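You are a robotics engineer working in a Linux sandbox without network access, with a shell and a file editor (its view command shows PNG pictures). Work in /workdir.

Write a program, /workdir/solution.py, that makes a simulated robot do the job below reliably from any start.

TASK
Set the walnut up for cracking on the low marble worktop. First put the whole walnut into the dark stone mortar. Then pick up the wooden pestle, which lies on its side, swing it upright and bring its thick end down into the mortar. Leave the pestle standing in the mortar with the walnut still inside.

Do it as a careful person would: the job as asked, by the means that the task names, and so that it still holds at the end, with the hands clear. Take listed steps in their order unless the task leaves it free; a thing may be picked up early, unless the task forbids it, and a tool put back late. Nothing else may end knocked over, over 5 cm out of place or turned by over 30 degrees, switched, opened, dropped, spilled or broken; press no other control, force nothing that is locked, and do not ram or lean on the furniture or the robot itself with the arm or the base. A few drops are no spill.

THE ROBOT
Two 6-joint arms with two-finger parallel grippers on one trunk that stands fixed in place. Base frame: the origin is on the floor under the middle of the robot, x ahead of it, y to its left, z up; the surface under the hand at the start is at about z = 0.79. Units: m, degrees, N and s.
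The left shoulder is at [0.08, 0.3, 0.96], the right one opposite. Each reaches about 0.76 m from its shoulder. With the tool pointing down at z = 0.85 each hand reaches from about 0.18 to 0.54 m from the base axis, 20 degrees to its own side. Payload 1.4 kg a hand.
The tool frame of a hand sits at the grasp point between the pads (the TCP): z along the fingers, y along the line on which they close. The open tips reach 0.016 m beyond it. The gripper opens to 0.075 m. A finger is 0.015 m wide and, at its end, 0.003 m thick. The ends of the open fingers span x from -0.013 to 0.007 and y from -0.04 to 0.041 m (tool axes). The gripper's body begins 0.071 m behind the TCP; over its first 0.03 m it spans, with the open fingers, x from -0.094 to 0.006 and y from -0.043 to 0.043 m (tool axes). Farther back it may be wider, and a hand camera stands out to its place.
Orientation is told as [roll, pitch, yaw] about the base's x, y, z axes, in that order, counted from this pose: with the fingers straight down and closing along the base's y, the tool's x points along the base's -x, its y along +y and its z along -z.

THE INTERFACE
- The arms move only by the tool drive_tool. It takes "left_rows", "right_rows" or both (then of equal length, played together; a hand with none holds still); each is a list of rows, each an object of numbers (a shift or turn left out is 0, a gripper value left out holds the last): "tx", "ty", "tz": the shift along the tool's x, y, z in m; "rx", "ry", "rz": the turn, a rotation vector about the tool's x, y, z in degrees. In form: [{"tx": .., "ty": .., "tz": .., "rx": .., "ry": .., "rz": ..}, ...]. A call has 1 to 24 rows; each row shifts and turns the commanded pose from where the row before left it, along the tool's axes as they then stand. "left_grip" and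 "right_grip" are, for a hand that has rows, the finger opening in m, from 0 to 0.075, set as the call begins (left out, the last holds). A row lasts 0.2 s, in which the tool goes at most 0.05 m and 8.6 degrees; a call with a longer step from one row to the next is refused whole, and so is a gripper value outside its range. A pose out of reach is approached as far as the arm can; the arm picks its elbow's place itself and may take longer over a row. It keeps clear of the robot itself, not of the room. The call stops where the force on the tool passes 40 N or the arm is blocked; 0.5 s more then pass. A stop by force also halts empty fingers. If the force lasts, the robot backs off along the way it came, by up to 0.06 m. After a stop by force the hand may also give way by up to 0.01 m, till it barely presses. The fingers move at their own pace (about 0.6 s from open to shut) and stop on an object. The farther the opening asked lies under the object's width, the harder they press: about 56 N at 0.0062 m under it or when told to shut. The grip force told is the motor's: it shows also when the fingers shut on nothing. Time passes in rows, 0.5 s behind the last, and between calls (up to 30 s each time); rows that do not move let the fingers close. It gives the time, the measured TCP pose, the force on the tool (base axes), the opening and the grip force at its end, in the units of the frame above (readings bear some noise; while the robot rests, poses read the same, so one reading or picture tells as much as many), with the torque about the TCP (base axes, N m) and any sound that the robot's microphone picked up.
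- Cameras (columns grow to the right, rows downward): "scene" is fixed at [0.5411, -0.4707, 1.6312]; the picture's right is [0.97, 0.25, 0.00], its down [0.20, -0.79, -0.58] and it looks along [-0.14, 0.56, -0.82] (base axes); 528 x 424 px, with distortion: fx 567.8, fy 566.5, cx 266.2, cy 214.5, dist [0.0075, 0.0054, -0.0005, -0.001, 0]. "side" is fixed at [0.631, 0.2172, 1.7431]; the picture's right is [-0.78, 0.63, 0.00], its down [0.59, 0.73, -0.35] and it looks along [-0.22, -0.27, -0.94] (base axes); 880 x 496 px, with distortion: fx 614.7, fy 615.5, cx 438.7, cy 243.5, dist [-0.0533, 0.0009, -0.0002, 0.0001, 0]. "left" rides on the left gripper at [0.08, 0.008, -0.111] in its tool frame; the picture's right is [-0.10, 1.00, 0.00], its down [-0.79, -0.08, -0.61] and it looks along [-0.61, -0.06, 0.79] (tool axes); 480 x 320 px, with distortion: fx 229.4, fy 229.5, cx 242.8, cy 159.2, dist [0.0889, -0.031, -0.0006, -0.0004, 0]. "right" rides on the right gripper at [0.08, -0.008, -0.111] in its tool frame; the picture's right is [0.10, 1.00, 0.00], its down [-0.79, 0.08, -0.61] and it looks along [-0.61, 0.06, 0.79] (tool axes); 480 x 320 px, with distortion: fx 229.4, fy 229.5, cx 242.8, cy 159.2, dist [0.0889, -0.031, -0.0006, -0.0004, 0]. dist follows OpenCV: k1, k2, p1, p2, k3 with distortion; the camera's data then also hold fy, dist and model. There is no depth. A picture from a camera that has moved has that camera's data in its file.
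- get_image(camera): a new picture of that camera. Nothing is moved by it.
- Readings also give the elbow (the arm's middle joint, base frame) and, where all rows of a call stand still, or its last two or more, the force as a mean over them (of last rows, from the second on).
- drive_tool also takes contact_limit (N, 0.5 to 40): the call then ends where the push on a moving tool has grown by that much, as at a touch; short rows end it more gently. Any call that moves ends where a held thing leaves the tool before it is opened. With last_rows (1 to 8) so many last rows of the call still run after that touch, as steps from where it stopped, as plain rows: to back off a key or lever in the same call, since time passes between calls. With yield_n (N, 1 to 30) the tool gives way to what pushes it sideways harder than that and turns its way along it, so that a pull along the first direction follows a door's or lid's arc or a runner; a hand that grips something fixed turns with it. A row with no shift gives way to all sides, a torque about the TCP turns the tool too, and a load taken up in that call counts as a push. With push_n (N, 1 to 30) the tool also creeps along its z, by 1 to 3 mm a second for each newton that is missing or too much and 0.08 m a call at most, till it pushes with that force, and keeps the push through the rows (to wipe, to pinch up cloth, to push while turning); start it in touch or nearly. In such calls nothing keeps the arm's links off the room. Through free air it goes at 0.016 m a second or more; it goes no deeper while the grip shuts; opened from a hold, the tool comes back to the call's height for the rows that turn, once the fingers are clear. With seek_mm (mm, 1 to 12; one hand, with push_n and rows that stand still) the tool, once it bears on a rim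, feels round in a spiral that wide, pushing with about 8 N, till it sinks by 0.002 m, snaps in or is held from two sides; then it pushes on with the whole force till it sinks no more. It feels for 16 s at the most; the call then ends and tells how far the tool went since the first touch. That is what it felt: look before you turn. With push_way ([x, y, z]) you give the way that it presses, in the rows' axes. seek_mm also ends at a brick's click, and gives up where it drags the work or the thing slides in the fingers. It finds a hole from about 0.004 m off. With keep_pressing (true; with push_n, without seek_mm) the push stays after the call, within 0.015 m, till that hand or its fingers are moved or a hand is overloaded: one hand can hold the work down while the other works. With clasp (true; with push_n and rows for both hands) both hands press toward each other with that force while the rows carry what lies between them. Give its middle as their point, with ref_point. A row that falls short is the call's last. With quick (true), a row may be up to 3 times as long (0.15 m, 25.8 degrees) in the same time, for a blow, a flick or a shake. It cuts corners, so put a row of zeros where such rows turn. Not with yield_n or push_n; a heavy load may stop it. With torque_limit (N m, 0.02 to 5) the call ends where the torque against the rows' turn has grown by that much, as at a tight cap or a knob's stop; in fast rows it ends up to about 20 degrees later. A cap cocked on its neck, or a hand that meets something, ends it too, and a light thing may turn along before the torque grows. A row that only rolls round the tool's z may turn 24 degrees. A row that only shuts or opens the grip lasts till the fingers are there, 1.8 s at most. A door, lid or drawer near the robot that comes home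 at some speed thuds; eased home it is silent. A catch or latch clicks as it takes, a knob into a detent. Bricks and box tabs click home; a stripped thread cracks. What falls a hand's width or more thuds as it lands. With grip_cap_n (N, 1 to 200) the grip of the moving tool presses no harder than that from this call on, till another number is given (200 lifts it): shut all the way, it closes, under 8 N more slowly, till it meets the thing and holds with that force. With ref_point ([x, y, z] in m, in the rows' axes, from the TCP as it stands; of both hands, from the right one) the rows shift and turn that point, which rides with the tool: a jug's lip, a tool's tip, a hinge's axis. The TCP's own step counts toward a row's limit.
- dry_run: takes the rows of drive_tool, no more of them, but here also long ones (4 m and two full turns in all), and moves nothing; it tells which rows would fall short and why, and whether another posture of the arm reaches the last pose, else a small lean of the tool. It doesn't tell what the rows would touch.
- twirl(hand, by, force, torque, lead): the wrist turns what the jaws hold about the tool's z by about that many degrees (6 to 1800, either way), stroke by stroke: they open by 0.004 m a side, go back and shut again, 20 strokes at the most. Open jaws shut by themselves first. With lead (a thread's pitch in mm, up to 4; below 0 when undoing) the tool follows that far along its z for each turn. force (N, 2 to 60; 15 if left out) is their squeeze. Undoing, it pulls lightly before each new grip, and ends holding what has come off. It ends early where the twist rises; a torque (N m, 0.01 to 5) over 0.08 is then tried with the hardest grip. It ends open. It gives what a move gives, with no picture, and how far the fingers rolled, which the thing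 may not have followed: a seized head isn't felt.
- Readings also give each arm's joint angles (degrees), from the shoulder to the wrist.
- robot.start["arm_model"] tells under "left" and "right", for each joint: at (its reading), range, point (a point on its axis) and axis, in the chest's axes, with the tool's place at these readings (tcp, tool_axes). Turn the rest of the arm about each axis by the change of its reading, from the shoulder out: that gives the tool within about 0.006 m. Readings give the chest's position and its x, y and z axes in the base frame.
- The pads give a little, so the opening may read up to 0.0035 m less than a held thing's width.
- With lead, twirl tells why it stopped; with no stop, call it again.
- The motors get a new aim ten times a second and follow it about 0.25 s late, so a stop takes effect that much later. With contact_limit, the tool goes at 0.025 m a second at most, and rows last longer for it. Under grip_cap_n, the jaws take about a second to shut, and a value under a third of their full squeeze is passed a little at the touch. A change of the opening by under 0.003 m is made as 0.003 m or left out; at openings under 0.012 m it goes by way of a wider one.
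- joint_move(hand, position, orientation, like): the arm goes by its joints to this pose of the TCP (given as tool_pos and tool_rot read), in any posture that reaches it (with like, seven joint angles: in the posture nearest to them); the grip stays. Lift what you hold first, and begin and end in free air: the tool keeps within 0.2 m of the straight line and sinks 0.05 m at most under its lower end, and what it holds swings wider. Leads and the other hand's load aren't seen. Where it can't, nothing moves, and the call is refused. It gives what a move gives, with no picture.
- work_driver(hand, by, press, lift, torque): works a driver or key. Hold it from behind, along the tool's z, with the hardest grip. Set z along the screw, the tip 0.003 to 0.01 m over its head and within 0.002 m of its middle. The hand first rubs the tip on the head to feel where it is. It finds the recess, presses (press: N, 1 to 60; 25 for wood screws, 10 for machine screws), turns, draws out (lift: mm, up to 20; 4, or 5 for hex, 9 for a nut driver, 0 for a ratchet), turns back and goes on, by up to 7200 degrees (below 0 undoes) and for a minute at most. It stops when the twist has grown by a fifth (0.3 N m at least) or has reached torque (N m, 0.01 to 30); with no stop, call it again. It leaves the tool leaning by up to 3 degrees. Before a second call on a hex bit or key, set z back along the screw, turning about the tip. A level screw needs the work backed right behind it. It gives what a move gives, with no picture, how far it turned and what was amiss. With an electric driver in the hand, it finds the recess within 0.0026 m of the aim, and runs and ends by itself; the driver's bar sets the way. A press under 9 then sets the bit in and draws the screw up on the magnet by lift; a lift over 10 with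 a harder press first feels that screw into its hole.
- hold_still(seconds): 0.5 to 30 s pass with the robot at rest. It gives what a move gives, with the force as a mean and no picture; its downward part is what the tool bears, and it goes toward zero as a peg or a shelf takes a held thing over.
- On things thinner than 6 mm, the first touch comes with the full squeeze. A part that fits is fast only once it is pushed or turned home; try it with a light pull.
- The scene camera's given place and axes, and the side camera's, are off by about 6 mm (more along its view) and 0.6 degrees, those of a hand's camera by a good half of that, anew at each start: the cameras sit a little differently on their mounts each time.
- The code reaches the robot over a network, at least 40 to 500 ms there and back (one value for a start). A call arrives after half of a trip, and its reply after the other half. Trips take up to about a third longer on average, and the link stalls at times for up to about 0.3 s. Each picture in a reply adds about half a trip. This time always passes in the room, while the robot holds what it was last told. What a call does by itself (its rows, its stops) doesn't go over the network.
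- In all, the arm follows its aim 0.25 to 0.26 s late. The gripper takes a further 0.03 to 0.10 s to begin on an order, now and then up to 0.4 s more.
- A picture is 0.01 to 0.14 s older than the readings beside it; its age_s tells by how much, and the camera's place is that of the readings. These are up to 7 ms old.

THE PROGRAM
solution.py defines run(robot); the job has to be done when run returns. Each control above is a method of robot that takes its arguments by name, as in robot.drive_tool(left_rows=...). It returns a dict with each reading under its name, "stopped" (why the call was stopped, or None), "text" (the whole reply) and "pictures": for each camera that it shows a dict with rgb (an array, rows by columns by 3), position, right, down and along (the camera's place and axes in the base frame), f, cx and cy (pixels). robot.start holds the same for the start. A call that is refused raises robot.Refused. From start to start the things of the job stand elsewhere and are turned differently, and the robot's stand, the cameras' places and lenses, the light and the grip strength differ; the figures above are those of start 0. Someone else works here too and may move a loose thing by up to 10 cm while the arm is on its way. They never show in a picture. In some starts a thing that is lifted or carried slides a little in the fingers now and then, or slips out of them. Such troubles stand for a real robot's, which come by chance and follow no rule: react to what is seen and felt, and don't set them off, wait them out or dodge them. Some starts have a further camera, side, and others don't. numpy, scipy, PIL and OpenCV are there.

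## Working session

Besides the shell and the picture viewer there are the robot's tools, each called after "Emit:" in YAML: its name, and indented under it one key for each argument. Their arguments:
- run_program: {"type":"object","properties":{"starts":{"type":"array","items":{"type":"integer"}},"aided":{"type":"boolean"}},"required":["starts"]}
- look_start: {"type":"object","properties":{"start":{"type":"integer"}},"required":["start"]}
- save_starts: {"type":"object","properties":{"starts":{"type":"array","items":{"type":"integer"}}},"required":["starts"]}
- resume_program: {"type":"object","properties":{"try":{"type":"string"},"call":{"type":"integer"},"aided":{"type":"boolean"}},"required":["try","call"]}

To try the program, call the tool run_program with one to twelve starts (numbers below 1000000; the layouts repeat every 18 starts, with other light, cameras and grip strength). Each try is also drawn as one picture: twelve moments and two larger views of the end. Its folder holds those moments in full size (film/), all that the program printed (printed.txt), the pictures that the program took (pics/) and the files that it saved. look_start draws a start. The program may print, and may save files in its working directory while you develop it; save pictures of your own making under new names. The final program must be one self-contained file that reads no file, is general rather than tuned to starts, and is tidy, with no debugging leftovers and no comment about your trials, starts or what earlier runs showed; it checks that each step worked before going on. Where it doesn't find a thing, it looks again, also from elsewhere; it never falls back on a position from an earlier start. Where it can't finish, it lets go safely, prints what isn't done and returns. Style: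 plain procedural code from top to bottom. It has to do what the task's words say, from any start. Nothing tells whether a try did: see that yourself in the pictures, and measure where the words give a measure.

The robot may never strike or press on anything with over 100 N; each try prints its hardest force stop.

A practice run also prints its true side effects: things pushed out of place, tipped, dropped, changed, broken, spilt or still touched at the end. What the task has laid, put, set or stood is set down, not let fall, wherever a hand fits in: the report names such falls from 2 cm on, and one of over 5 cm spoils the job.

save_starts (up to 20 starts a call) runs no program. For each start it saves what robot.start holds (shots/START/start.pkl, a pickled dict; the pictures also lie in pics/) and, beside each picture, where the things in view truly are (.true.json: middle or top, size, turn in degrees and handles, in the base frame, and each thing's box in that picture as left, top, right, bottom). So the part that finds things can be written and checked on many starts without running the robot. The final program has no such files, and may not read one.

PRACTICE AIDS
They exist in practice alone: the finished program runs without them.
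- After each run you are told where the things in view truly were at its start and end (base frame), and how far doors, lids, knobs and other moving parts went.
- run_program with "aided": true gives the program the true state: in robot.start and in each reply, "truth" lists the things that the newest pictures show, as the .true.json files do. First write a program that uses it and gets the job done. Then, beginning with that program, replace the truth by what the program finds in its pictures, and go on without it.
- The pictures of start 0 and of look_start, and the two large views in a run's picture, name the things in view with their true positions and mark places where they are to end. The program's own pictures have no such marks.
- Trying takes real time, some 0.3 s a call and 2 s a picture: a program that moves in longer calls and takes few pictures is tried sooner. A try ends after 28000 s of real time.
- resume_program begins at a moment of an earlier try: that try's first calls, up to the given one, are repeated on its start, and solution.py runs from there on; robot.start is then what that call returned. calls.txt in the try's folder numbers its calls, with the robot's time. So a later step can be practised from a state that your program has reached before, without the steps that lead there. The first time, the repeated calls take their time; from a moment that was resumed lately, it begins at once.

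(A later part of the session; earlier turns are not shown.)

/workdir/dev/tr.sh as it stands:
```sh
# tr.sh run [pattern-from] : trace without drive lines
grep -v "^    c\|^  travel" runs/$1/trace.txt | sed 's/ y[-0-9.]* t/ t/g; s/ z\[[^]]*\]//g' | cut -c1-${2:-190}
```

Emit:
run_program:
  starts: [3,5,6,7,8,9]
  aided: true

```text
start 3: the program ran to its end; ended at 139 s after 94 calls; force stops 0; side effects: none; picture: runs/010_start3/film.png
truly, at the start (base frame, m): walnut middle [0.405, -0.116, 0.806], turned 111.0 degrees; stone mortar middle [0.609, -0.066, 0.848], turned -49.0 degrees; pestle middle [0.55, 0.15, 0.807], turned 0.0 degrees; curtain ring middle [0.332, -0.366, 0.7], slid to 0.0 (shut 0.0, open 0.558); curtain ring middle [0.332, 0.176, 0.7], slid to 0.0 (shut 0.0, open 0.159); pecorino piece middle [0.62, -0.39, 0.825], turned -96.0 degrees; curtain ring middle [0.332, -0.14, 0.7], slid to 0.0 (shut 0.0, open 0.399); pecorino piece middle [0.62, -0.45, 0.825], turned -82.0 degrees; wooden board middle [0.65, -0.42, 0.8], turned -90.0 degrees; dry bread crust middle [0.675, -0.39, 0.825], turned -98.0 degrees; curtain ring middle [0.332, 0.055, 0.7], slid to 0.0 (shut 0.0, open 0.239); dry bread crust middle [0.675, -0.45, 0.825], turned -95.0 degrees; curtain ring middle [0.332, -0.051, 0.7], slid to 0.0 (shut 0.0, open 0.319); curtain ring middle [0.332, -0.699, 0.7], slid to 0.0 (shut 0.0, open 0.797)
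truly, at the end (base frame, m): walnut middle [0.588, -0.063, 0.837], turned 96.0 degrees; stone mortar middle [0.609, -0.066, 0.848], turned -49.0 degrees; pestle middle [0.651, -0.075, 0.913], turned 155.0 degrees; pecorino piece middle [0.62, -0.39, 0.825], turned -96.0 degrees; curtain ring middle [0.332, -0.366, 0.7], slid to 0.0 (shut 0.0, open 0.558); pecorino piece middle [0.62, -0.45, 0.825], turned -82.0 degrees; curtain ring middle [0.332, -0.455, 0.7], slid to 0.0 (shut 0.0, open 0.638); wooden board middle [0.65, -0.42, 0.8], turned -90.0 degrees; dry bread crust middle [0.675, -0.39, 0.825], turned -98.0 degrees; dry bread crust middle [0.675, -0.45, 0.825], turned -95.0 degrees; curtain ring middle [0.332, 0.685, 0.87], slid to 0.0 (shut 0.0, open 0.08)
truly, parts that move: curtain ring slides from 0 (shut) to 558 (open) mm: 0 at the start, 0 to 0 on the way, 0 at the end; curtain ring slides from 0 (shut) to 159 (open) mm: 0 at the start, 0 to 0 on the way, 0 at the end; curtain ring slides from 0 (shut) to 399 (open) mm: 0 at the start, 0 to 0 on the way, 0 at the end; curtain ring slides from 0 (shut) to 239 (open) mm: 0 at the start, 0 to 0 on the way, 0 at the end; curtain ring slides from 0 (shut) to 319 (open) mm: 0 at the start, 0 to 0 on the way, 0 at the end; curtain ring slides from 0 (shut) to 797 (open) mm: 0 at the start, 0 to 0 on the way, 0 at the end; curtain ring slides from 0 (shut) to 80 (open) mm: 0 at the start, 0 to 0 on the way, 0 at the end; curtain ring slides from 0 (shut) to 638 (open) mm: 0 at the start, 0 to 0 on the way, 0 at the end
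The walnut is in the mortar and the pestle stands in it.

start 5: the program ran to its end; ended at 118 s after 89 calls; force stops 0; side effects: none; picture: runs/010_start5/film.png
truly, at the start (base frame, m): walnut middle [0.408, -0.176, 0.806], turned 10.0 degrees; stone mortar middle [0.616, -0.031, 0.848], turned -144.0 degrees; pestle middle [0.5, 0.1, 0.807], turned 0.0 degrees; pecorino piece middle [0.57, -0.5, 0.825], turned -82.0 degrees; dry bread crust middle [0.625, -0.44, 0.825], turned -98.0 degrees; wooden board middle [0.6, -0.47, 0.8], turned -90.0 degrees; dry bread crust middle [0.625, -0.5, 0.825], turned -95.0 degrees; curtain ring middle [0.282, 0.635, 0.87], slid to 0.0 (shut 0.0, open 0.08)
truly, at the end (base frame, m): walnut middle [0.628, -0.017, 0.836], turned 45.0 degrees; stone mortar middle [0.615, -0.031, 0.848], turned -143.0 degrees; pestle middle [0.603, -0.073, 0.915], turned 131.0 degrees; pecorino piece middle [0.57, -0.44, 0.825], turned -96.0 degrees; pecorino piece middle [0.57, -0.5, 0.825], turned -82.0 degrees; dry bread crust middle [0.625, -0.44, 0.825], turned -98.0 degrees; wooden board middle [0.6, -0.47, 0.8], turned -90.0 degrees; dry bread crust middle [0.625, -0.5, 0.825], turned -95.0 degrees; curtain ring middle [0.282, 0.635, 0.87], slid to 0.0 (shut 0.0, open 0.08)
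truly, parts that move: curtain ring slides from 0 (shut) to 80 (open) mm: 0 at the start, 0 to 0 on the way, 0 at the end; oven door turns from 0 (shut) to 88 (open) degrees: -0 at the start, -0 to -0 on the way, -0 at the end
The walnut is in the mortar and the pestle stands in it.

start 6: the program ran to its end; ended at 122 s after 90 calls; force stops 0; side effects: none; picture: runs/010_start6/film.png
truly, at the start (base frame, m): walnut middle [0.602, -0.191, 0.806], turned 150.0 degrees; stone mortar middle [0.645, 0.003, 0.848], turned 144.0 degrees; pestle middle [0.55, 0.2, 0.807], turned 0.0 degrees; curtain ring middle [0.332, 0.368, 0.7], slid to 0.0 (shut 0.0, open 0.08); curtain ring middle [0.332, 0.226, 0.7], slid to 0.0 (shut 0.0, open 0.159); curtain ring middle [0.332, -0.202, 0.7], slid to 0.0 (shut 0.0, open 0.478); curtain ring middle [0.332, -0.405, 0.7], slid to 0.0 (shut 0.0, open 0.638); pecorino piece middle [0.62, -0.34, 0.825], turned -96.0 degrees; pecorino piece middle [0.62, -0.4, 0.825], turned -82.0 degrees; curtain ring middle [0.332, -0.494, 0.7], slid to 0.0 (shut 0.0, open 0.718); curtain ring middle [0.332, 0.105, 0.7], slid to 0.0 (shut 0.0, open 0.239); wooden board middle [0.65, -0.37, 0.8], turned -90.0 degrees; curtain ring middle [0.332, -0.09, 0.7], slid to 0.0 (shut 0.0, open 0.399); dry bread crust middle [0.675, -0.34, 0.825], turned -98.0 degrees; dry bread crust middle [0.675, -0.4, 0.825], turned -95.0 degrees; bowl middle [0.665, -0.65, 0.821], turned 103.0 degrees
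truly, at the end (base frame, m): walnut middle [0.629, -0.006, 0.836], turned 64.0 degrees; stone mortar middle [0.645, 0.003, 0.848], turned 144.0 degrees; pestle middle [0.683, 0.02, 0.915], turned 103.0 degrees; pecorino piece middle [0.62, -0.34, 0.825], turned -96.0 degrees; pecorino piece middle [0.62, -0.4, 0.825], turned -82.0 degrees; curtain ring middle [0.332, 0.368, 0.7], slid to 0.0 (shut 0.0, open 0.08); curtain ring middle [0.332, 0.226, 0.7], slid to 0.0 (shut 0.0, open 0.159); curtain ring middle [0.332, -0.405, 0.7], slid to 0.0 (shut 0.0, open 0.638); wooden board middle [0.65, -0.37, 0.8], turned -90.0 degrees; dry bread crust middle [0.675, -0.34, 0.825], turned -98.0 degrees; dry bread crust middle [0.675, -0.4, 0.825], turned -95.0 degrees; curtain ring middle [0.332, -0.494, 0.7], slid to 0.0 (shut 0.0, open 0.718)
truly, parts that move: curtain ring slides from 0 (shut) to 80 (open) mm: 0 at the start, 0 to 0 on the way, 0 at the end; curtain ring slides from 0 (shut) to 159 (open) mm: 0 at the start, 0 to 0 on the way, 0 at the end; curtain ring slides from 0 (shut) to 478 (open) mm: 0 at the start, 0 to 0 on the way, 0 at the end; curtain ring slides from 0 (shut) to 638 (open) mm: 0 at the start, 0 to 0 on the way, 0 at the end; curtain ring slides from 0 (shut) to 718 (open) mm: 0 at the start, 0 to 0 on the way, 0 at the end; curtain ring slides from 0 (shut) to 239 (open) mm: 0 at the start, 0 to 0 on the way, 0 at the end; curtain ring slides from 0 (shut) to 399 (open) mm: 0 at the start, 0 to 0 on the way, 0 at the end; drum grater drum turns from 0 (shut) to 360 (open) degrees: 0 at the start, 0 to 0 on the way, 0 at the end
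The walnut is in the mortar and the pestle stands in it.

start 7: the program ran to its end; ended at 129 s after 90 calls; force stops 0; side effects: none; picture: runs/010_start7/film.png
truly, at the start (base frame, m): walnut middle [0.47, -0.072, 0.806], turned 14.0 degrees; stone mortar middle [0.655, -0.034, 0.848], turned -162.0 degrees; pestle middle [0.6, 0.15, 0.807], turned 0.0 degrees; curtain ring middle [0.382, 0.318, 0.7], slid to 0.0 (shut 0.0, open 0.08); curtain ring middle [0.382, -0.252, 0.7], slid to 0.0 (shut 0.0, open 0.478); curtain ring middle [0.382, -0.366, 0.7], slid to 0.0 (shut 0.0, open 0.558); curtain ring middle [0.382, 0.176, 0.7], slid to 0.0 (shut 0.0, open 0.159); curtain ring middle [0.382, -0.455, 0.7], slid to 0.0 (shut 0.0, open 0.638); curtain ring middle [0.382, -0.14, 0.7], slid to 0.0 (shut 0.0, open 0.399); pecorino piece middle [0.67, -0.39, 0.825], turned -96.0 degrees; curtain ring middle [0.382, 0.055, 0.7], slid to 0.0 (shut 0.0, open 0.239); curtain ring middle [0.382, -0.544, 0.7], slid to 0.0 (shut 0.0, open 0.718); curtain ring middle [0.382, -0.051, 0.7], slid to 0.0 (shut 0.0, open 0.319); pecorino piece middle [0.67, -0.45, 0.825], turned -82.0 degrees; wooden board middle [0.7, -0.42, 0.8], turned -90.0 degrees; dry bread crust middle [0.725, -0.39, 0.825], turned -98.0 degrees
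truly, at the end (base frame, m): walnut middle [0.666, -0.051, 0.835], turned -118.0 degrees; stone mortar middle [0.655, -0.034, 0.848], turned -162.0 degrees; pestle middle [0.651, 0.008, 0.915], turned 145.0 degrees; curtain ring middle [0.382, -0.14, 0.7], slid to 0.0 (shut 0.0, open 0.399); pecorino piece middle [0.67, -0.39, 0.825], turned -96.0 degrees; pecorino piece middle [0.67, -0.45, 0.825], turned -82.0 degrees; curtain ring middle [0.382, 0.055, 0.7], slid to 0.0 (shut 0.0, open 0.239); curtain ring middle [0.382, -0.051, 0.7], slid to 0.0 (shut 0.0, open 0.319); wooden board middle [0.7, -0.42, 0.8], turned -90.0 degrees; dry bread crust middle [0.725, -0.39, 0.825], turned -98.0 degrees; dry bread crust middle [0.725, -0.45, 0.825], turned -95.0 degrees
truly, parts that move: curtain ring slides from 0 (shut) to 80 (open) mm: 0 at the start, 0 to 0 on the way, 0 at the end; curtain ring slides from 0 (shut) to 478 (open) mm: 0 at the start, 0 to 0 on the way, 0 at the end; curtain ring slides from 0 (shut) to 558 (open) mm: 0 at the start, 0 to 0 on the way, 0 at the end; curtain ring slides from 0 (shut) to 159 (open) mm: 0 at the start, 0 to 0 on the way, 0 at the end; curtain ring slides from 0 (shut) to 638 (open) mm: 0 at the start, 0 to 0 on the way, 0 at the end; curtain ring slides from 0 (shut) to 399 (open) mm: 0 at the start, 0 to 0 on the way, 0 at the end; curtain ring slides from 0 (shut) to 239 (open) mm: 0 at the start, 0 to 0 on the way, 0 at the end; curtain ring slides from 0 (shut) to 718 (open) mm: 0 at the start, 0 to 0 on the way, 0 at the end
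The walnut is in the mortar and the pestle stands in it.

start 8: the program ran to its end; ended at 112 s after 86 calls; force stops 0; side effects: none; picture: runs/010_start8/film.png
truly, at the start (base frame, m): walnut middle [0.443, -0.266, 0.806], turned -55.0 degrees; stone mortar middle [0.472, -0.039, 0.848], turned 103.0 degrees; pestle middle [0.55, 0.1, 0.807], turned 0.0 degrees; curtain ring middle [0.332, -0.302, 0.7], slid to 0.0 (shut 0.0, open 0.478); curtain ring middle [0.332, -0.19, 0.7], slid to 0.0 (shut 0.0, open 0.399); curtain ring middle [0.332, 0.126, 0.7], slid to 0.0 (shut 0.0, open 0.159); pecorino piece middle [0.62, -0.44, 0.825], turned -96.0 degrees; curtain ring middle [0.332, -0.101, 0.7], slid to 0.0 (shut 0.0, open 0.319); pecorino piece middle [0.62, -0.5, 0.825], turned -82.0 degrees; wooden board middle [0.65, -0.47, 0.8], turned -90.0 degrees; dry bread crust middle [0.675, -0.44, 0.825], turned -98.0 degrees; dry bread crust middle [0.675, -0.5, 0.825], turned -95.0 degrees
truly, at the end (base frame, m): walnut middle [0.489, -0.026, 0.837], turned -46.0 degrees; stone mortar middle [0.472, -0.039, 0.848], turned 103.0 degrees; pestle middle [0.435, -0.061, 0.915], turned 106.0 degrees; pecorino piece middle [0.62, -0.44, 0.825], turned -96.0 degrees; pecorino piece middle [0.62, -0.5, 0.825], turned -82.0 degrees; dry bread crust middle [0.675, -0.44, 0.825], turned -98.0 degrees; wooden board middle [0.65, -0.47, 0.8], turned -90.0 degrees; dry bread crust middle [0.675, -0.5, 0.825], turned -95.0 degrees
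truly, parts that move: curtain ring slides from 0 (shut) to 478 (open) mm: 0 at the start, 0 to 0 on the way, 0 at the end; curtain ring slides from 0 (shut) to 399 (open) mm: 0 at the start, 0 to 0 on the way, 0 at the end; curtain ring slides from 0 (shut) to 159 (open) mm: 0 at the start, 0 to 0 on the way, 0 at the end; curtain ring slides from 0 (shut) to 319 (open) mm: 0 at the start, 0 to 0 on the way, 0 at the end; curtain ring slides from 0 (shut) to 239 (open) mm: 0 at the start, 0 to 0 on the way, 0 at the end
The walnut is in the mortar and the pestle stands in it.

start 9: the program ran to its end; ended at 120 s after 89 calls; force stops 0; side effects: none; picture: runs/010_start9/film.png
truly, at the start (base frame, m): walnut middle [0.486, -0.223, 0.806], turned -131.0 degrees; stone mortar middle [0.463, -0.109, 0.848], turned 11.0 degrees; pestle middle [0.5, 0.1, 0.807], turned 0.0 degrees; curtain ring middle [0.282, -0.302, 0.7], slid to 0.0 (shut 0.0, open 0.478); curtain ring middle [0.282, 0.268, 0.7], slid to 0.0 (shut 0.0, open 0.08); pecorino piece middle [0.57, -0.44, 0.825], turned -96.0 degrees; curtain ring middle [0.282, -0.416, 0.7], slid to 0.0 (shut 0.0, open 0.558); curtain ring middle [0.282, -0.19, 0.7], slid to 0.0 (shut 0.0, open 0.399); pecorino piece middle [0.57, -0.5, 0.825], turned -82.0 degrees; wooden board middle [0.6, -0.47, 0.8], turned -90.0 degrees; curtain ring middle [0.282, -0.505, 0.7], slid to 0.0 (shut 0.0, open 0.638); curtain ring middle [0.282, -0.101, 0.7], slid to 0.0 (shut 0.0, open 0.319); dry bread crust middle [0.625, -0.5, 0.825], turned -95.0 degrees; curtain ring middle [0.282, -0.594, 0.7], slid to 0.0 (shut 0.0, open 0.718); curtain ring middle [0.282, 0.005, 0.7], slid to 0.0 (shut 0.0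, open 0.239)
truly, at the end (base frame, m): walnut middle [0.451, -0.124, 0.836], turned 155.0 degrees; stone mortar middle [0.463, -0.109, 0.848], turned 11.0 degrees; pestle middle [0.497, -0.085, 0.914], turned 144.0 degrees; pecorino piece middle [0.57, -0.44, 0.825], turned -96.0 degrees; curtain ring middle [0.282, 0.268, 0.7], slid to 0.0 (shut 0.0, open 0.08); curtain ring middle [0.282, -0.302, 0.7], slid to 0.0 (shut 0.0, open 0.478); pecorino piece middle [0.57, -0.5, 0.825], turned -82.0 degrees; dry bread crust middle [0.625, -0.44, 0.825], turned -98.0 degrees; wooden board middle [0.6, -0.47, 0.8], turned -90.0 degrees; curtain ring middle [0.282, -0.19, 0.7], slid to 0.0 (shut 0.0, open 0.399); curtain ring middle [0.282, -0.416, 0.7], slid to 0.0 (shut 0.0, open 0.558); dry bread crust middle [0.625, -0.5, 0.825], turned -95.0 degrees; curtain ring middle [0.282, -0.101, 0.7], slid to 0.0 (shut 0.0, open 0.319); curtain ring middle [0.282, -0.505, 0.7], slid to 0.0 (shut 0.0, open 0.638); curtain ring middle [0.282, -0.594, 0.7], slid to 0.0 (shut 0.0, open 0.718); curtain ring middle [0.282, 0.005, 0.7], slid to 0.0 (shut 0.0, open 0.239)
truly, parts that move: curtain ring slides from 0 (shut) to 478 (open) mm: 0 at the start, 0 to 0 on the way, 0 at the end; curtain ring slides from 0 (shut) to 80 (open) mm: 0 at the start, 0 to 0 on the way, 0 at the end; curtain ring slides from 0 (shut) to 558 (open) mm: 0 at the start, 0 to 0 on the way, 0 at the end; curtain ring slides from 0 (shut) to 399 (open) mm: 0 at the start, 0 to 0 on the way, 0 at the end; curtain ring slides from 0 (shut) to 638 (open) mm: 0 at the start, 0 to 0 on the way, 0 at the end; curtain ring slides from 0 (shut) to 319 (open) mm: 0 at the start, 0 to 0 on the way, 0 at the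 end; curtain ring slides from 0 (shut) to 718 (open) mm: 0 at the start, 0 to 0 on the way, 0 at the end; curtain ring slides from 0 (shut) to 239 (open) mm: 0 at the start, 0 to 0 on the way, 0 at the end
The walnut is in the mortar and the pestle stands in it.
```

```bash
cd /workdir; ls runs/010_start3; for s in 3 7; do echo == $s; sh dev/tr.sh 010_start$s 170; done
```

```text
calls.txt
film
film.png
log.pkl
pics
printed.txt
solution.py
trace.txt
== 3
TRUE survey #1 mortar [0.609, -0.066, 0.848] t0 | walnut [0.405, -0.116, 0.806] t0 | pestle [0.55, 0.15, 0.807] t92 |
scene #1 mortar [ 0.6134 -0.0639  0.848 ] [-0. -0.  1.] q 1.00 seen 1.00 fill 0.96 apart 1.00 strain 1.7 vs truth [4. 2. 0.]
side #1 mortar [ 0.619  -0.0625  0.8488] [0. 0. 1.] q 0.80 seen 1.00 fill 0.83 apart 1.00 strain 0.3 vs truth [10.  3.  1.]
located False #1 mortar [ 0.6155 -0.0634  0.848 ] [0. 0. 1.] q 0.00 vs truth [7. 3. 0.]
scene #1 pestle [0.5524 0.1498 0.8061] [ 1.    0.01 -0.03] q 0.93 seen 1.00 fill 0.82 apart 0.61 strain 1.3 vs truth [ 2. -0. -1.]
side #1 pestle [0.5608 0.1567 0.8057] [ 1.    0.   -0.03] q 0.96 seen 1.00 fill 0.79 apart 1.00 strain 1.3 vs truth [11.  7. -1.]
located False #1 pestle [0.5575 0.154  0.8065] [ 1.    0.   -0.03] q 0.00 vs truth [ 7.  4. -1.]
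scene #1 walnut [ 0.4121 -0.1172  0.806 ] [-0.26  0.97 -0.  ] q 1.00 seen 1.00 fill 0.72 apart 1.00 strain 0.3 vs truth [ 7. -1.  0.]
side #1 walnut [ 0.4128 -0.1117  0.806 ] [-0.14  0.99  0.  ] q 0.99 seen 1.00 fill 0.83 apart 1.00 strain 0.2 vs truth [ 8.  4. -0.]
located False #1 walnut [ 0.4125 -0.1141  0.8055] [-0.14  0.99  0.  ] q 0.00 vs truth [ 7.  2. -1.]
close #2 walnut [ 0.403  -0.1183  0.8088] [-0.04  1.    0.  ] q 0.87 seen 1.00 fill 0.93 apart 1.00 strain 0.8 vs truth [-2. -2.  3.]
still? scene 0.001 #4 mortar [ 0.6132 -0.0646  0.8474] [-0. -0.  1.] q 1.00 seen 1.00 fill 0.98 apart 1.00 strain 0.2 vs truth [ 4.  1. -1.]
still? side 0.000 #4 mortar [ 0.6194 -0.0623  0.849 ] [0. 0. 1.] q 0.88 seen 0.65 fill 0.93 apart 1.00 strain 0.1 vs truth [10.  4.  1.]
follow #5 walnut [ 0.4022 -0.1158  0.8121] [-0.04  1.   -0.  ] q 0.95 seen 1.00 fill 0.94 apart 1.00 strain 0.8 vs truth [-3.  0.  6.]
follow #6 walnut [ 0.4011 -0.116   0.8133] [-0.05  1.   -0.  ] q 1.00 seen 1.00 fill 0.92 apart 1.00 strain 0.3 vs truth [-4.  0.  7.]
follow #7 walnut [ 0.4008 -0.1157  0.8132] [-0.1  1.  -0. ] q 1.00 seen 1.00 fill 0.92 apart 1.00 strain 0.1 vs truth [-4.  0.  7.]
target [ 0.3999 -0.1162  0.8192] [ 0.4005 -0.1169  0.8187]
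held #8 walnut [ 0.4125 -0.1107  0.8452] [0.88 0.47 0.09] q 0.92 seen 0.59 fill 0.92 apart 1.00 strain 1.0 vs truth [-1.  1.  5.]
load [-0.0019 -0.      0.0032] [-1.    -0.    -0.003] -> [-0.0036 -0.0003  0.0058] [-1.     0.    -0.003]
scene #10 mortar [ 0.6134 -0.0642  0.8478] [-0. -0.  1.] q 1.00 seen 1.00 fill 0.97 apart 1.00 strain 1.6 vs truth [ 4.  2. -0.]
side #10 mortar [ 0.62   -0.0624  0.8479] [ 0. -0.  1.] q 0.88 seen 0.69 fill 0.92 apart 1.00 strain 1.0 vs truth [11.  4. -0.]
located False #10 mortar [ 0.616  -0.0635  0.848 ] [0. 0. 1.] q 0.00 vs truth [7. 3. 0.]
close #11 mortar [ 0.6096 -0.0677  0.849 ] [-0. -0.  1.] q 0.74 seen 0.62 fill 0.94 apart 0.84 strain 0.3 vs truth [ 1. -2.  1.]
held #12 walnut [ 0.5712 -0.0819  0.9663] [0.76 0.32 0.57] q 0.76 seen 0.59 fill 0.93 apart 0.40 strain 0.5 vs truth [-1. -3.  2.]
load [-0.0036 -0.0003  0.0058] [-1.     0.    -0.003] -> [-0.0036 -0.0006  0.007 ] [-1.     0.    -0.003]
release 0.8725 [35.0, 0.02, 0.008] [ 0.6214 -0.062   0.8761]
still? right 0.002 #15 mortar [ 0.6104 -0.0656  0.8499] [ 0.   -0.03  1.  ] q 0.86 seen 0.39 fill 0.93 apart 0.98 strain 0.6 vs truth [1. 0. 2.]
still? scene 0.000 #15 mortar [ 0.6132 -0.0644  0.8477] [-0. -0.  1.] q 1.00 seen 0.77 fill 0.97 apart 1.00 strain 0.1 vs truth [ 4.  2. -0.]
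still? side 0.003 #15 mortar [ 0.6172 -0.0606  0.8479] [ 0. -0.  1.] q 0.73 seen 0.43 fill 0.99 apart 1.00 strain 0.1 vs truth [ 8.  5. -0.]
TRUE at release #16 mortar [0.609, -0.066, 0.848] t0 | walnut [0.631, -0.059, 0.873] t35 | pestle [0.55, 0.15, 0.807] t92 |
TRUE survey #18 mortar [0.609, -0.066, 0.848] t0 | walnut [0.591, -0.066, 0.836] t180 | pestle [0.55, 0.15, 0.807] t92 |
scene #18 mortar [ 0.6134 -0.064   0.8479] [-0. -0.  1.] q 1.00 seen 1.00 fill 0.97 apart 1.00 strain 1.7 vs truth [ 4.  2. -0.]
side #18 mortar [ 0.619  -0.0624  0.8489] [0. 0. 1.] q 0.81 seen 1.00 fill 0.84 apart 1.00 strain 0.3 vs truth [10.  4.  1.]
located False #18 mortar [ 0.6156 -0.0634  0.848 ] [0. 0. 1.] q 0.00 vs truth [7. 3. 0.]
scene #18 pestle [0.5528 0.1499 0.8061] [ 1.    0.01 -0.03] q 0.91 seen 1.00 fill 0.83 apart 0.61 strain 1.3 vs truth [ 3. -0. -1.]
side #18 pestle [0.5602 0.1565 0.806 ] [ 1.   -0.   -0.03] q 0.96 seen 1.00 fill 0.78 apart 1.00 strain 0.1 vs truth [10.  7. -1.]
located False #18 pestle [0.5573 0.1539 0.8065] [ 1.   -0.   -0.03] q 0.00 vs truth [ 7.  4. -1.]
inside [-0.018 -0.     0.   ] 0.67 0.61
located True #18 walnut [ 0.5976 -0.0634  0.836 ] [1. 0. 0.] q 0.00 vs truth [7. 3. 0.]
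close #19 pestle [0.5579 0.1405 0.808 ] [1.   0.02 0.  ] q 0.95 seen 0.94 fill 0.91 apart 0.98 strain 1.2 vs truth [ 8. -9.  1.]
grasp ((4.46606403507791), (0.128)) 19.999999999999993
still? scene 0.001 #21 mortar [ 0.6131 -0.0647  0.847 ] [ 0. -0.  1.] q 0.94 seen 0.95 fill 0.96 apart 0.95 strain 0.2 vs truth [ 4.  1. -1.]
still? side 0.004 #21 mortar [ 0.6167 -0.061   0.8517] [0. 0. 1.] q 1.00 seen 1.00 fill 0.86 apart 1.00 strain 0.7 vs truth [8. 5. 4.]
follow #22 pestle [0.5568 0.1439 0.8077] [1.   0.02 0.  ] q 0.87 seen 0.67 fill 0.91 apart 1.00 strain 0.2 vs truth [ 7. -6.  1.]
follow #23 pestle [0.5543 0.1474 0.8073] [ 1.    0.02 -0.  ] q 0.78 seen 0.69 fill 0.91 apart 1.00 strain 0.2 vs truth [ 4. -3.  0.]
follow #24 pestle [0.5519 0.1493 0.8081] [ 1.    0.02 -0.01] q 0.76 seen 0.65 fill 0.91 apart 1.00 strain 0.2 vs truth [ 2. -1.  1.]
target [0.5419 0.149  0.8137] [0.545  0.1464 0.8135]
[((0.9), 0), ((0.85), 4), ((0.08), 30)]
held #25 pestle [0.5588 0.1444 0.8382] [1.   0.02 0.05] q 0.90 seen 0.45 fill 0.89 apart 1.00 strain 0.8 vs truth [ 2. -3.  4.]
load [-0.0068  0.      0.0038] [-0.965 -0.     0.263] -> [-0.0076  0.0006  0.0039] [-0.965 -0.007  0.261]
rest [[0.44, 0.1, 0.81], -75.0, (3.08), np.float32(0.98)] [0.4293 0.1373 0.8084]
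TRUE laid #26 mortar [0.609, -0.066, 0.848] t0 | walnut [0.591, -0.066, 0.836] t180 | pestle [0.435, 0.135, 0.806] t92 |
close #27 pestle [0.436  0.1229 0.8069] [ 0.28 -0.96 -0.01] q 0.98 seen 0.91 fill 0.91 apart 0.79 strain 1.1 vs truth [  2. -11.   1.]
grasp ((6.616666666666667), (0.128)) 0.0
still? scene 0.001 #29 mortar [ 0.6132 -0.0645  0.8474] [-0. -0.  1.] q 1.00 seen 1.00 fill 0.97 apart 1.00 strain 0.1 vs truth [ 4.  1. -1.]
still? side 0.002 #29 mortar [ 0.6181 -0.0622  0.8503] [0. 0. 1.] q 0.92 seen 0.92 fill 0.86 apart 0.99 strain 0.3 vs truth [9. 4. 2.]
follow #30 pestle [0.4312 0.124  0.8063] [ 0.27 -0.96 -0.01] q 0.93 seen 0.48 fill 0.86 apart 0.86 strain 0.2 vs truth [ -3. -10.   0.]
follow #31 pestle [0.4309 0.1247 0.8059] [ 0.27 -0.96 -0.01] q 0.85 seen 0.45 fill 0.87 apart 0.91 strain 0.1 vs truth [-3. -9. -0.]
follow #32 pestle [0.4313 0.1237 0.8058] [ 0.27 -0.96 -0.01] q 0.88 seen 0.45 fill 0.86 apart 0.85 strain 0.1 vs truth [ -3. -10.  -0.]
target [0.4393 0.0953 0.8114] [0.4403 0.0966 0.8154]
[(np.float32(0.84), 0), (np.float32(0.54), 15), ((0.49), 30)]
held #33 pestle [0.4405 0.1167 0.8356] [ 0.27 -0.96  0.05] q 0.84 seen 0.25 fill 0.88 apart 1.00 strain 0.2 vs truth [ -2. -10.   2.]
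load [ 0.0279 -0.      0.0062] [-1.     0.     0.019] -> [ 0.0282 -0.0002  0.0064] [-1.     0.002  0.013]
stand 4.47 [0.0, 60.0, 38.0, 0.026] [-1.08 -0.   -0.  ]
still? scene 0.000 #35 mortar [ 0.6133 -0.0644  0.8477] [-0. -0.  1.] q 1.00 seen 0.87 fill 0.91 apart 1.00 strain 0.1 vs truth [ 4.  2. -0.]
still? side 0.001 #35 mortar [ 0.618  -0.0626  0.8495] [0. 0. 1.] q 0.85 seen 0.71 fill 0.84 apart 1.00 strain 0.2 vs truth [9. 3. 2.]
sighted scene #35 pestle [ 0.6439 -0.0363  1.0296] [ 0.02 -0.01  1.  ] q 0.84 seen 0.84 fill 0.65 apart 0.81 strain 2.5 vs truth [11. 19.  9.]
sighted side #35 pestle [ 0.6305 -0.0498  1.0355] [ 0.02 -0.04  1.  ] q 0.89 seen 0.52 fill 0.57 apart 0.72 strain 0.6 vs truth [-2.  5. 15.]
  relative error: kin [-13.  -2.  19.] seen [ 1. 12. 10.] tilt kin 0.5 seen 1.6 true 2
TRUE first touch [0.028 0.004 0.009] #36 mortar [0.609, -0.066, 0.848] t0 | walnut [0.591, -0.066, 0.836] t180 | pestle [0.631, -0.071, 0.918] t4 |
TRUE slid [ 0.031 -0.001  0.009] #37 mortar [0.609, -0.066, 0.848] t0 | walnut [0.591, -0.066, 0.836] t180 | pestle [0.63, -0.071, 0.918] t4 |
TRUE slid [ 0.033 -0.004  0.009] #38 mortar [0.609, -0.066, 0.848] t0 | walnut [0.591, -0.066, 0.836] t180 | pestle [0.63, -0.071, 0.918] t3 |
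TRUE slid [ 0.033 -0.005  0.009] #39 mortar [0.609, -0.066, 0.848] t0 | walnut [0.591, -0.066, 0.836] t180 | pestle [0.628, -0.071, 0.918] t2 |
TRUE leaned #40 mortar [0.609, -0.066, 0.848] t0 | walnut [0.587, -0.064, 0.839] t164 | pestle [0.652, -0.073, 0.914] t23 |
TRUE let go #41 mortar [0.609, -0.066, 0.848] t0 | walnut [0.588, -0.063, 0.837] t162 | pestle [0.651, -0.075, 0.913] t23 |
TRUE survey #43 mortar [0.609, -0.066, 0.848] t0 | walnut [0.588, -0.063, 0.837] t162 | pestle [0.651, -0.075, 0.913] t23 |
scene #43 mortar [ 0.6132 -0.0643  0.8474] [-0. -0.  1.] q 0.95 seen 1.00 fill 0.87 apart 0.96 strain 0.4 vs truth [ 4.  2. -1.]
side #43 mortar [ 0.6185 -0.0621  0.8492] [0. 0. 1.] q 0.79 seen 1.00 fill 0.75 apart 0.96 strain 0.4 vs truth [9. 4. 1.]
located False #43 mortar [ 0.6152 -0.0635  0.848 ] [0. 0. 1.] q 0.00 vs truth [6. 3. 0.]
standing? [0.75 0.89] #43 pestle [ 0.658  -0.0726  0.9102] [ 0.38 -0.08  0.92] q 0.75 vs truth [ 7.  2. -3.]
located True #43 pestle [ 0.658  -0.0726  0.9102] [ 0.38 -0.08  0.92] q 0.75 vs truth [ 7.  2. -3.]
inside [-0.018  0.003  0.   ] 0.87 0.27
== 7
TRUE survey #1 mortar [0.655, -0.034, 0.848] t0 | walnut [0.47, -0.072, 0.806] t0 | pestle [0.6, 0.15, 0.807] t92 |
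scene #1 mortar [ 0.6524 -0.0268  0.8502] [0. 0. 1.] q 0.89 seen 1.00 fill 0.90 apart 1.00 strain 1.6 vs truth [-3.  7.  2.]
side #1 mortar [ 0.6575 -0.0362  0.8471] [0. 0. 1.] q 0.89 seen 1.00 fill 0.91 apart 1.00 strain 1.3 vs truth [ 2. -2. -1.]
located False #1 mortar [ 0.655  -0.0316  0.848 ] [0. 0. 1.] q 0.00 vs truth [-0.  2.  0.]
scene #1 pestle [0.6006 0.1592 0.8058] [ 1.   -0.01 -0.03] q 0.97 seen 1.00 fill 0.80 apart 1.00 strain 1.5 vs truth [ 1.  9. -1.]
side #1 pestle [0.6028 0.1509 0.806 ] [ 1.   -0.   -0.03] q 0.98 seen 1.00 fill 0.86 apart 0.94 strain 1.4 vs truth [ 3.  1. -1.]
located False #1 pestle [0.6018 0.1549 0.8065] [ 1.   -0.   -0.03] q 0.00 vs truth [ 2.  5. -1.]
scene #1 walnut [ 0.4671 -0.063   0.8061] [ 0.99  0.12 -0.  ] q 0.77 seen 1.00 fill 0.91 apart 1.00 strain 0.2 vs truth [-3.  9.  0.]
side #1 walnut [ 0.4714 -0.0723  0.8059] [ 1.  0. -0.] q 1.00 seen 1.00 fill 0.88 apart 1.00 strain 0.1 vs truth [ 1. -0. -0.]
located False #1 walnut [ 0.4695 -0.0681  0.8055] [1. 0. 0.] q 0.00 vs truth [-1.  4. -1.]
close #2 walnut [ 0.4677 -0.0692  0.8098] [ 0.99 -0.11  0.02] q 0.86 seen 1.00 fill 0.92 apart 1.00 strain 0.9 vs truth [-2.  3.  4.]
still? scene 0.001 #4 mortar [ 0.6526 -0.0272  0.8509] [0. 0. 1.] q 0.88 seen 0.86 fill 0.97 apart 1.00 strain 0.2 vs truth [-2.  7.  3.]
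still? side 0.001 #4 mortar [ 0.6573 -0.0355  0.8475] [ 0. -0.  1.] q 0.69 seen 1.00 fill 0.96 apart 1.00 strain 0.1 vs truth [ 2. -1. -1.]
follow #5 walnut [ 0.4661 -0.0712  0.8126] [ 1.   -0.01  0.03] q 0.92 seen 1.00 fill 0.93 apart 1.00 strain 0.7 vs truth [-4.  1.  7.]
follow #6 walnut [ 0.4656 -0.0723  0.8137] [ 1.   -0.02  0.03] q 0.93 seen 1.00 fill 0.92 apart 1.00 strain 0.3 vs truth [-4. -0.  8.]
follow #7 walnut [ 0.4657 -0.0738  0.8133] [ 1.   -0.    0.03] q 0.97 seen 1.00 fill 0.91 apart 1.00 strain 0.1 vs truth [-4. -2.  7.]
target [ 0.4643 -0.0746  0.8192] [ 0.4639 -0.0728  0.819 ]
held #8 walnut [ 0.4746 -0.067   0.8465] [0.86 0.5  0.08] q 0.95 seen 0.44 fill 0.94 apart 1.00 strain 0.4 vs truth [-4. -2.  8.]
load [-0.0015 -0.      0.0033] [-0.997  0.     0.08 ] -> [-0.0027 -0.0003  0.0045] [-0.997 -0.     0.08 ]
scene #10 mortar [ 0.653  -0.0263  0.8496] [0. 0. 1.] q 0.91 seen 0.88 fill 0.96 apart 1.00 strain 0.4 vs truth [-2.  8.  2.]
side #10 mortar [ 0.6573 -0.0352  0.8486] [ 0. -0.  1.] q 0.72 seen 1.00 fill 0.95 apart 1.00 strain 1.3 vs truth [ 2. -1.  1.]
located False #10 mortar [ 0.6549 -0.0303  0.848 ] [0. 0. 1.] q 0.00 vs truth [-0.  4.  0.]
close #11 mortar [ 0.6571 -0.0337  0.851 ] [-0.02 -0.01  1.  ] q 0.71 seen 0.66 fill 0.97 apart 0.90 strain 0.6 vs truth [2. 0. 3.]
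held #12 walnut [ 0.6037 -0.0539  0.9623] [0.75 0.34 0.57] q 0.95 seen 0.44 fill 0.94 apart 0.66 strain 0.4 vs truth [-4. -3.  3.]
load [-0.0027 -0.0003  0.0045] [-0.997 -0.     0.08 ] -> [-0.0035 -0.0006  0.0057] [-0.997 -0.     0.08 ]
release 0.8845000000000001 [50.0, 0.02, 0.006] [ 0.6691 -0.0277  0.8855]
still? right 0.002 #15 mortar [ 0.6578 -0.034   0.8532] [-0.02 -0.01  1.  ] q 0.63 seen 0.38 fill 0.98 apart 0.77 strain 0.6 vs truth [ 3. -0.  5.]
still? scene 0.001 #15 mortar [ 0.6522 -0.0268  0.8499] [0. 0. 1.] q 1.00 seen 0.43 fill 0.99 apart 1.00 strain 0.1 vs truth [-3.  7.  2.]
still? side 0.002 #15 mortar [ 0.6578 -0.0376  0.8484] [ 0. -0.  1.] q 0.84 seen 0.53 fill 0.92 apart 1.00 strain 0.1 vs truth [ 3. -4.  0.]
TRUE at release #16 mortar [0.655, -0.034, 0.848] t0 | walnut [0.679, -0.023, 0.88] t45 | pestle [0.6, 0.15, 0.807] t92 |
TRUE survey #18 mortar [0.655, -0.034, 0.848] t0 | walnut [0.663, -0.042, 0.835] t132 | pestle [0.6, 0.15, 0.807] t92 |
scene #18 mortar [ 0.6529 -0.0263  0.8491] [0. 0. 1.] q 0.90 seen 1.00 fill 0.86 apart 1.00 strain 1.3 vs truth [-2.  8.  1.]
side #18 mortar [ 0.6574 -0.0358  0.8477] [ 0. -0.  1.] q 0.79 seen 1.00 fill 0.88 apart 1.00 strain 0.0 vs truth [ 2. -2. -0.]
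located False #18 mortar [ 0.655  -0.0308  0.848 ] [0. 0. 1.] q 0.00 vs truth [0. 3. 0.]
scene #18 pestle [0.6    0.1591 0.806 ] [ 1.   -0.01 -0.03] q 0.96 seen 1.00 fill 0.81 apart 1.00 strain 0.1 vs truth [-0.  9. -1.]
side #18 pestle [0.6029 0.151  0.806 ] [ 1.    0.   -0.03] q 0.98 seen 1.00 fill 0.87 apart 0.91 strain 1.3 vs truth [ 3.  1. -1.]
located False #18 pestle [0.6015 0.1549 0.8065] [ 1.    0.   -0.03] q 0.00 vs truth [ 1.  5. -1.]
inside [ 0.006 -0.006  0.   ] 0.83 0.56
inside [ 0.006 -0.006  0.   ] 0.8 0.84
located True #18 walnut [ 0.661  -0.0368  0.836 ] [1. 0. 0.] q 0.00 vs truth [-2.  5.  1.]
close #19 pestle [0.6108 0.1367 0.8099] [ 1.   -0.04  0.01] q 0.92 seen 1.00 fill 0.89 apart 1.00 strain 1.2 vs truth [ 11. -13.   3.]
grasp (-inf, None) False
still? scene 0.002 #21 mortar [ 0.6518 -0.027   0.851 ] [0. 0. 1.] q 1.00 seen 1.00 fill 0.88 apart 1.00 strain 0.5 vs truth [-3.  7.  3.]
still? side 0.005 #21 mortar [ 0.6572 -0.0333  0.8517] [0. 0. 1.] q 1.00 seen 1.00 fill 0.88 apart 1.00 strain 1.0 vs truth [2. 1. 4.]
follow #22 pestle [0.6049 0.1431 0.8087] [ 1.   -0.04 -0.01] q 0.80 seen 0.57 fill 0.90 apart 1.00 strain 0.5 vs truth [ 5. -7.  2.]
follow #23 pestle [0.6024 0.1468 0.8077] [ 1.   -0.03 -0.03] q 0.74 seen 0.67 fill 0.87 apart 0.99 strain 0.4 vs truth [ 2. -3.  1.]
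follow #24 pestle [0.6039 0.1493 0.8069] [ 1.   -0.02 -0.03] q 0.68 seen 0.78 fill 0.81 apart 0.98 strain 0.2 vs truth [ 4. -1. -0.]
target [0.593  0.1495 0.8121] [0.591  0.1443 0.8141]
[((0.79), 1), ((0.74), 4), ((0.09), 30)]
held #25 pestle [0.6062 0.1443 0.8312] [ 1.   -0.04 -0.01] q 0.79 seen 0.58 fill 0.83 apart 0.97 strain 0.7 vs truth [ 3. -2.  2.]
load [-0.0079  0.      0.0106] [-0.892  0.     0.451] -> [-0.0075  0.0005  0.0103] [-0.886 -0.007  0.464]
rest [[0.5, 0.24, 0.81], 45.0, (3.08), np.float32(1.0)] [0.4709 0.2101 0.8124]
TRUE laid #26 mortar [0.655, -0.034, 0.848] t0 | walnut [0.663, -0.042, 0.835] t132 | pestle [0.485, 0.219, 0.806] t92 |
close #27 pestle [0.4943 0.2106 0.8055] [ 0.71  0.71 -0.02] q 0.99 seen 0.93 fill 0.81 apart 1.00 strain 0.4 vs truth [ 8. -7. -1.]
grasp ((6.616666666666667), (0.128)) 0.0
still? scene 0.002 #29 mortar [ 0.6519 -0.027   0.8505] [0. 0. 1.] q 0.99 seen 1.00 fill 0.87 apart 1.00 strain 0.4 vs truth [-3.  7.  3.]
still? side 0.002 #29 mortar [ 0.657  -0.0349  0.8491] [ 0. -0.  1.] q 0.77 seen 1.00 fill 0.88 apart 1.00 strain 0.3 vs truth [ 2. -1.  1.]
follow #30 pestle [0.4874 0.2182 0.8054] [ 0.71  0.71 -0.02] q 0.91 seen 0.48 fill 0.84 apart 1.00 strain 0.4 vs truth [ 1.  0. -1.]
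follow #31 pestle [0.4888 0.2223 0.8053] [ 0.71  0.7  -0.03] q 0.83 seen 0.49 fill 0.83 apart 1.00 strain 0.2 vs truth [ 3.  4. -1.]
follow #32 pestle [0.4736 0.2058 0.8046] [ 0.69  0.73 -0.04] q 0.56 seen 0.38 fill 0.86 apart 0.96 strain 0.8 vs truth [-12. -12.  -1.]
follow #33 pestle [0.4629 0.1904 0.8042] [ 0.67  0.74 -0.03] q 0.68 seen 0.38 fill 0.85 apart 0.79 strain 0.6 vs truth [-23. -28.  -2.]
target [0.4827 0.2122 0.8092] [0.4957 0.2322 0.8095]
[(np.float32(0.42), 0), (np.float32(0.02), 15), ((0.14), 30)]
held #34 pestle [0.4719 0.1943 0.8407] [0.69 0.73 0.02] q 0.42 seen 0.26 fill 0.78 apart 0.67 strain 0.5 vs truth [-22. -27.  -2.]
load [ 0.0502 -0.      0.0048] [-0.999  0.     0.034] -> [ 0.0502 -0.      0.0048] [-0.999  0.     0.034]
stand 3.87 [0.0, 120.0, 20.0, 0.047] [ 0.36 -0.36 -0.  ]
still? scene 0.001 #36 mortar [ 0.6523 -0.0269  0.85  ] [0. 0. 1.] q 0.90 seen 0.87 fill 0.89 apart 1.00 strain 0.2 vs truth [-3.  7.  2.]
still? side 0.001 #36 mortar [ 0.6578 -0.0352  0.848 ] [ 0. -0.  1.] q 0.71 seen 0.76 fill 0.92 apart 0.97 strain 0.1 vs truth [ 3. -1. -0.]
sighted scene #36 pestle [0.6559 0.0065 1.036 ] [ 0.07 -0.    1.  ] q 0.84 seen 0.87 fill 0.80 apart 0.77 strain 1.5 vs truth [  3.  16. -14.]
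sighted side #36 pestle [ 0.6615 -0.0108  1.0328] [-0.04  0.03  1.  ] q 0.51 seen 0.92 fill 0.54 apart 0.19 strain 1.2 vs truth [  9.  -2. -17.]
  relative error: kin [ -3.  -6. -11.] seen [  5.   8. -15.] tilt kin 0.5 seen 3.9 true 4
TRUE first touch [ 0.004  0.022 -0.015] #37 mortar [0.655, -0.034, 0.848] t0 | walnut [0.666, -0.051, 0.835] t132 | pestle [0.648, -0.02, 0.918] t0 |
TRUE leaned #38 mortar [0.655, -0.034, 0.848] t0 | walnut [0.666, -0.051, 0.835] t132 | pestle [0.652, 0.007, 0.921] t15 |
TRUE let go #39 mortar [0.655, -0.034, 0.848] t0 | walnut [0.666, -0.051, 0.835] t132 | pestle [0.651, 0.008, 0.915] t19 |
TRUE survey #41 mortar [0.655, -0.034, 0.848] t0 | walnut [0.666, -0.051, 0.835] t132 | pestle [0.651, 0.008, 0.915] t19 |
scene #41 mortar [ 0.6523 -0.0268  0.8499] [0. 0. 1.] q 0.84 seen 1.00 fill 0.77 apart 0.94 strain 1.7 vs truth [-3.  7.  2.]
side #41 mortar [ 0.6571 -0.0352  0.8488] [ 0. -0.  1.] q 0.73 seen 1.00 fill 0.80 apart 0.93 strain 0.2 vs truth [ 2. -1.  1.]
located False #41 mortar [ 0.6546 -0.0308  0.848 ] [0. 0. 1.] q 0.00 vs truth [-0.  3.  0.]
scene #41 pestle [0.7077 0.1144 0.8069] [-0.38 -0.92 -0.03] q 0.92 seen 0.53 fill 0.84 apart 1.00 strain 1.2 vs truth [  57.  106. -108.]
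standing? [0.88 0.96] #41 pestle [0.6499 0.0138 0.9137] [-0.03  0.29  0.96] q 0.88 vs truth [-1.  6. -1.]
located True #41 pestle [0.6499 0.0138 0.9137] [-0.03  0.29  0.96] q 0.88 vs truth [-1.  6. -1.]
inside [ 0.009 -0.015  0.   ] 0.76 0.2
inside [ 0.009 -0.015  0.   ] 0.6 0.6
```

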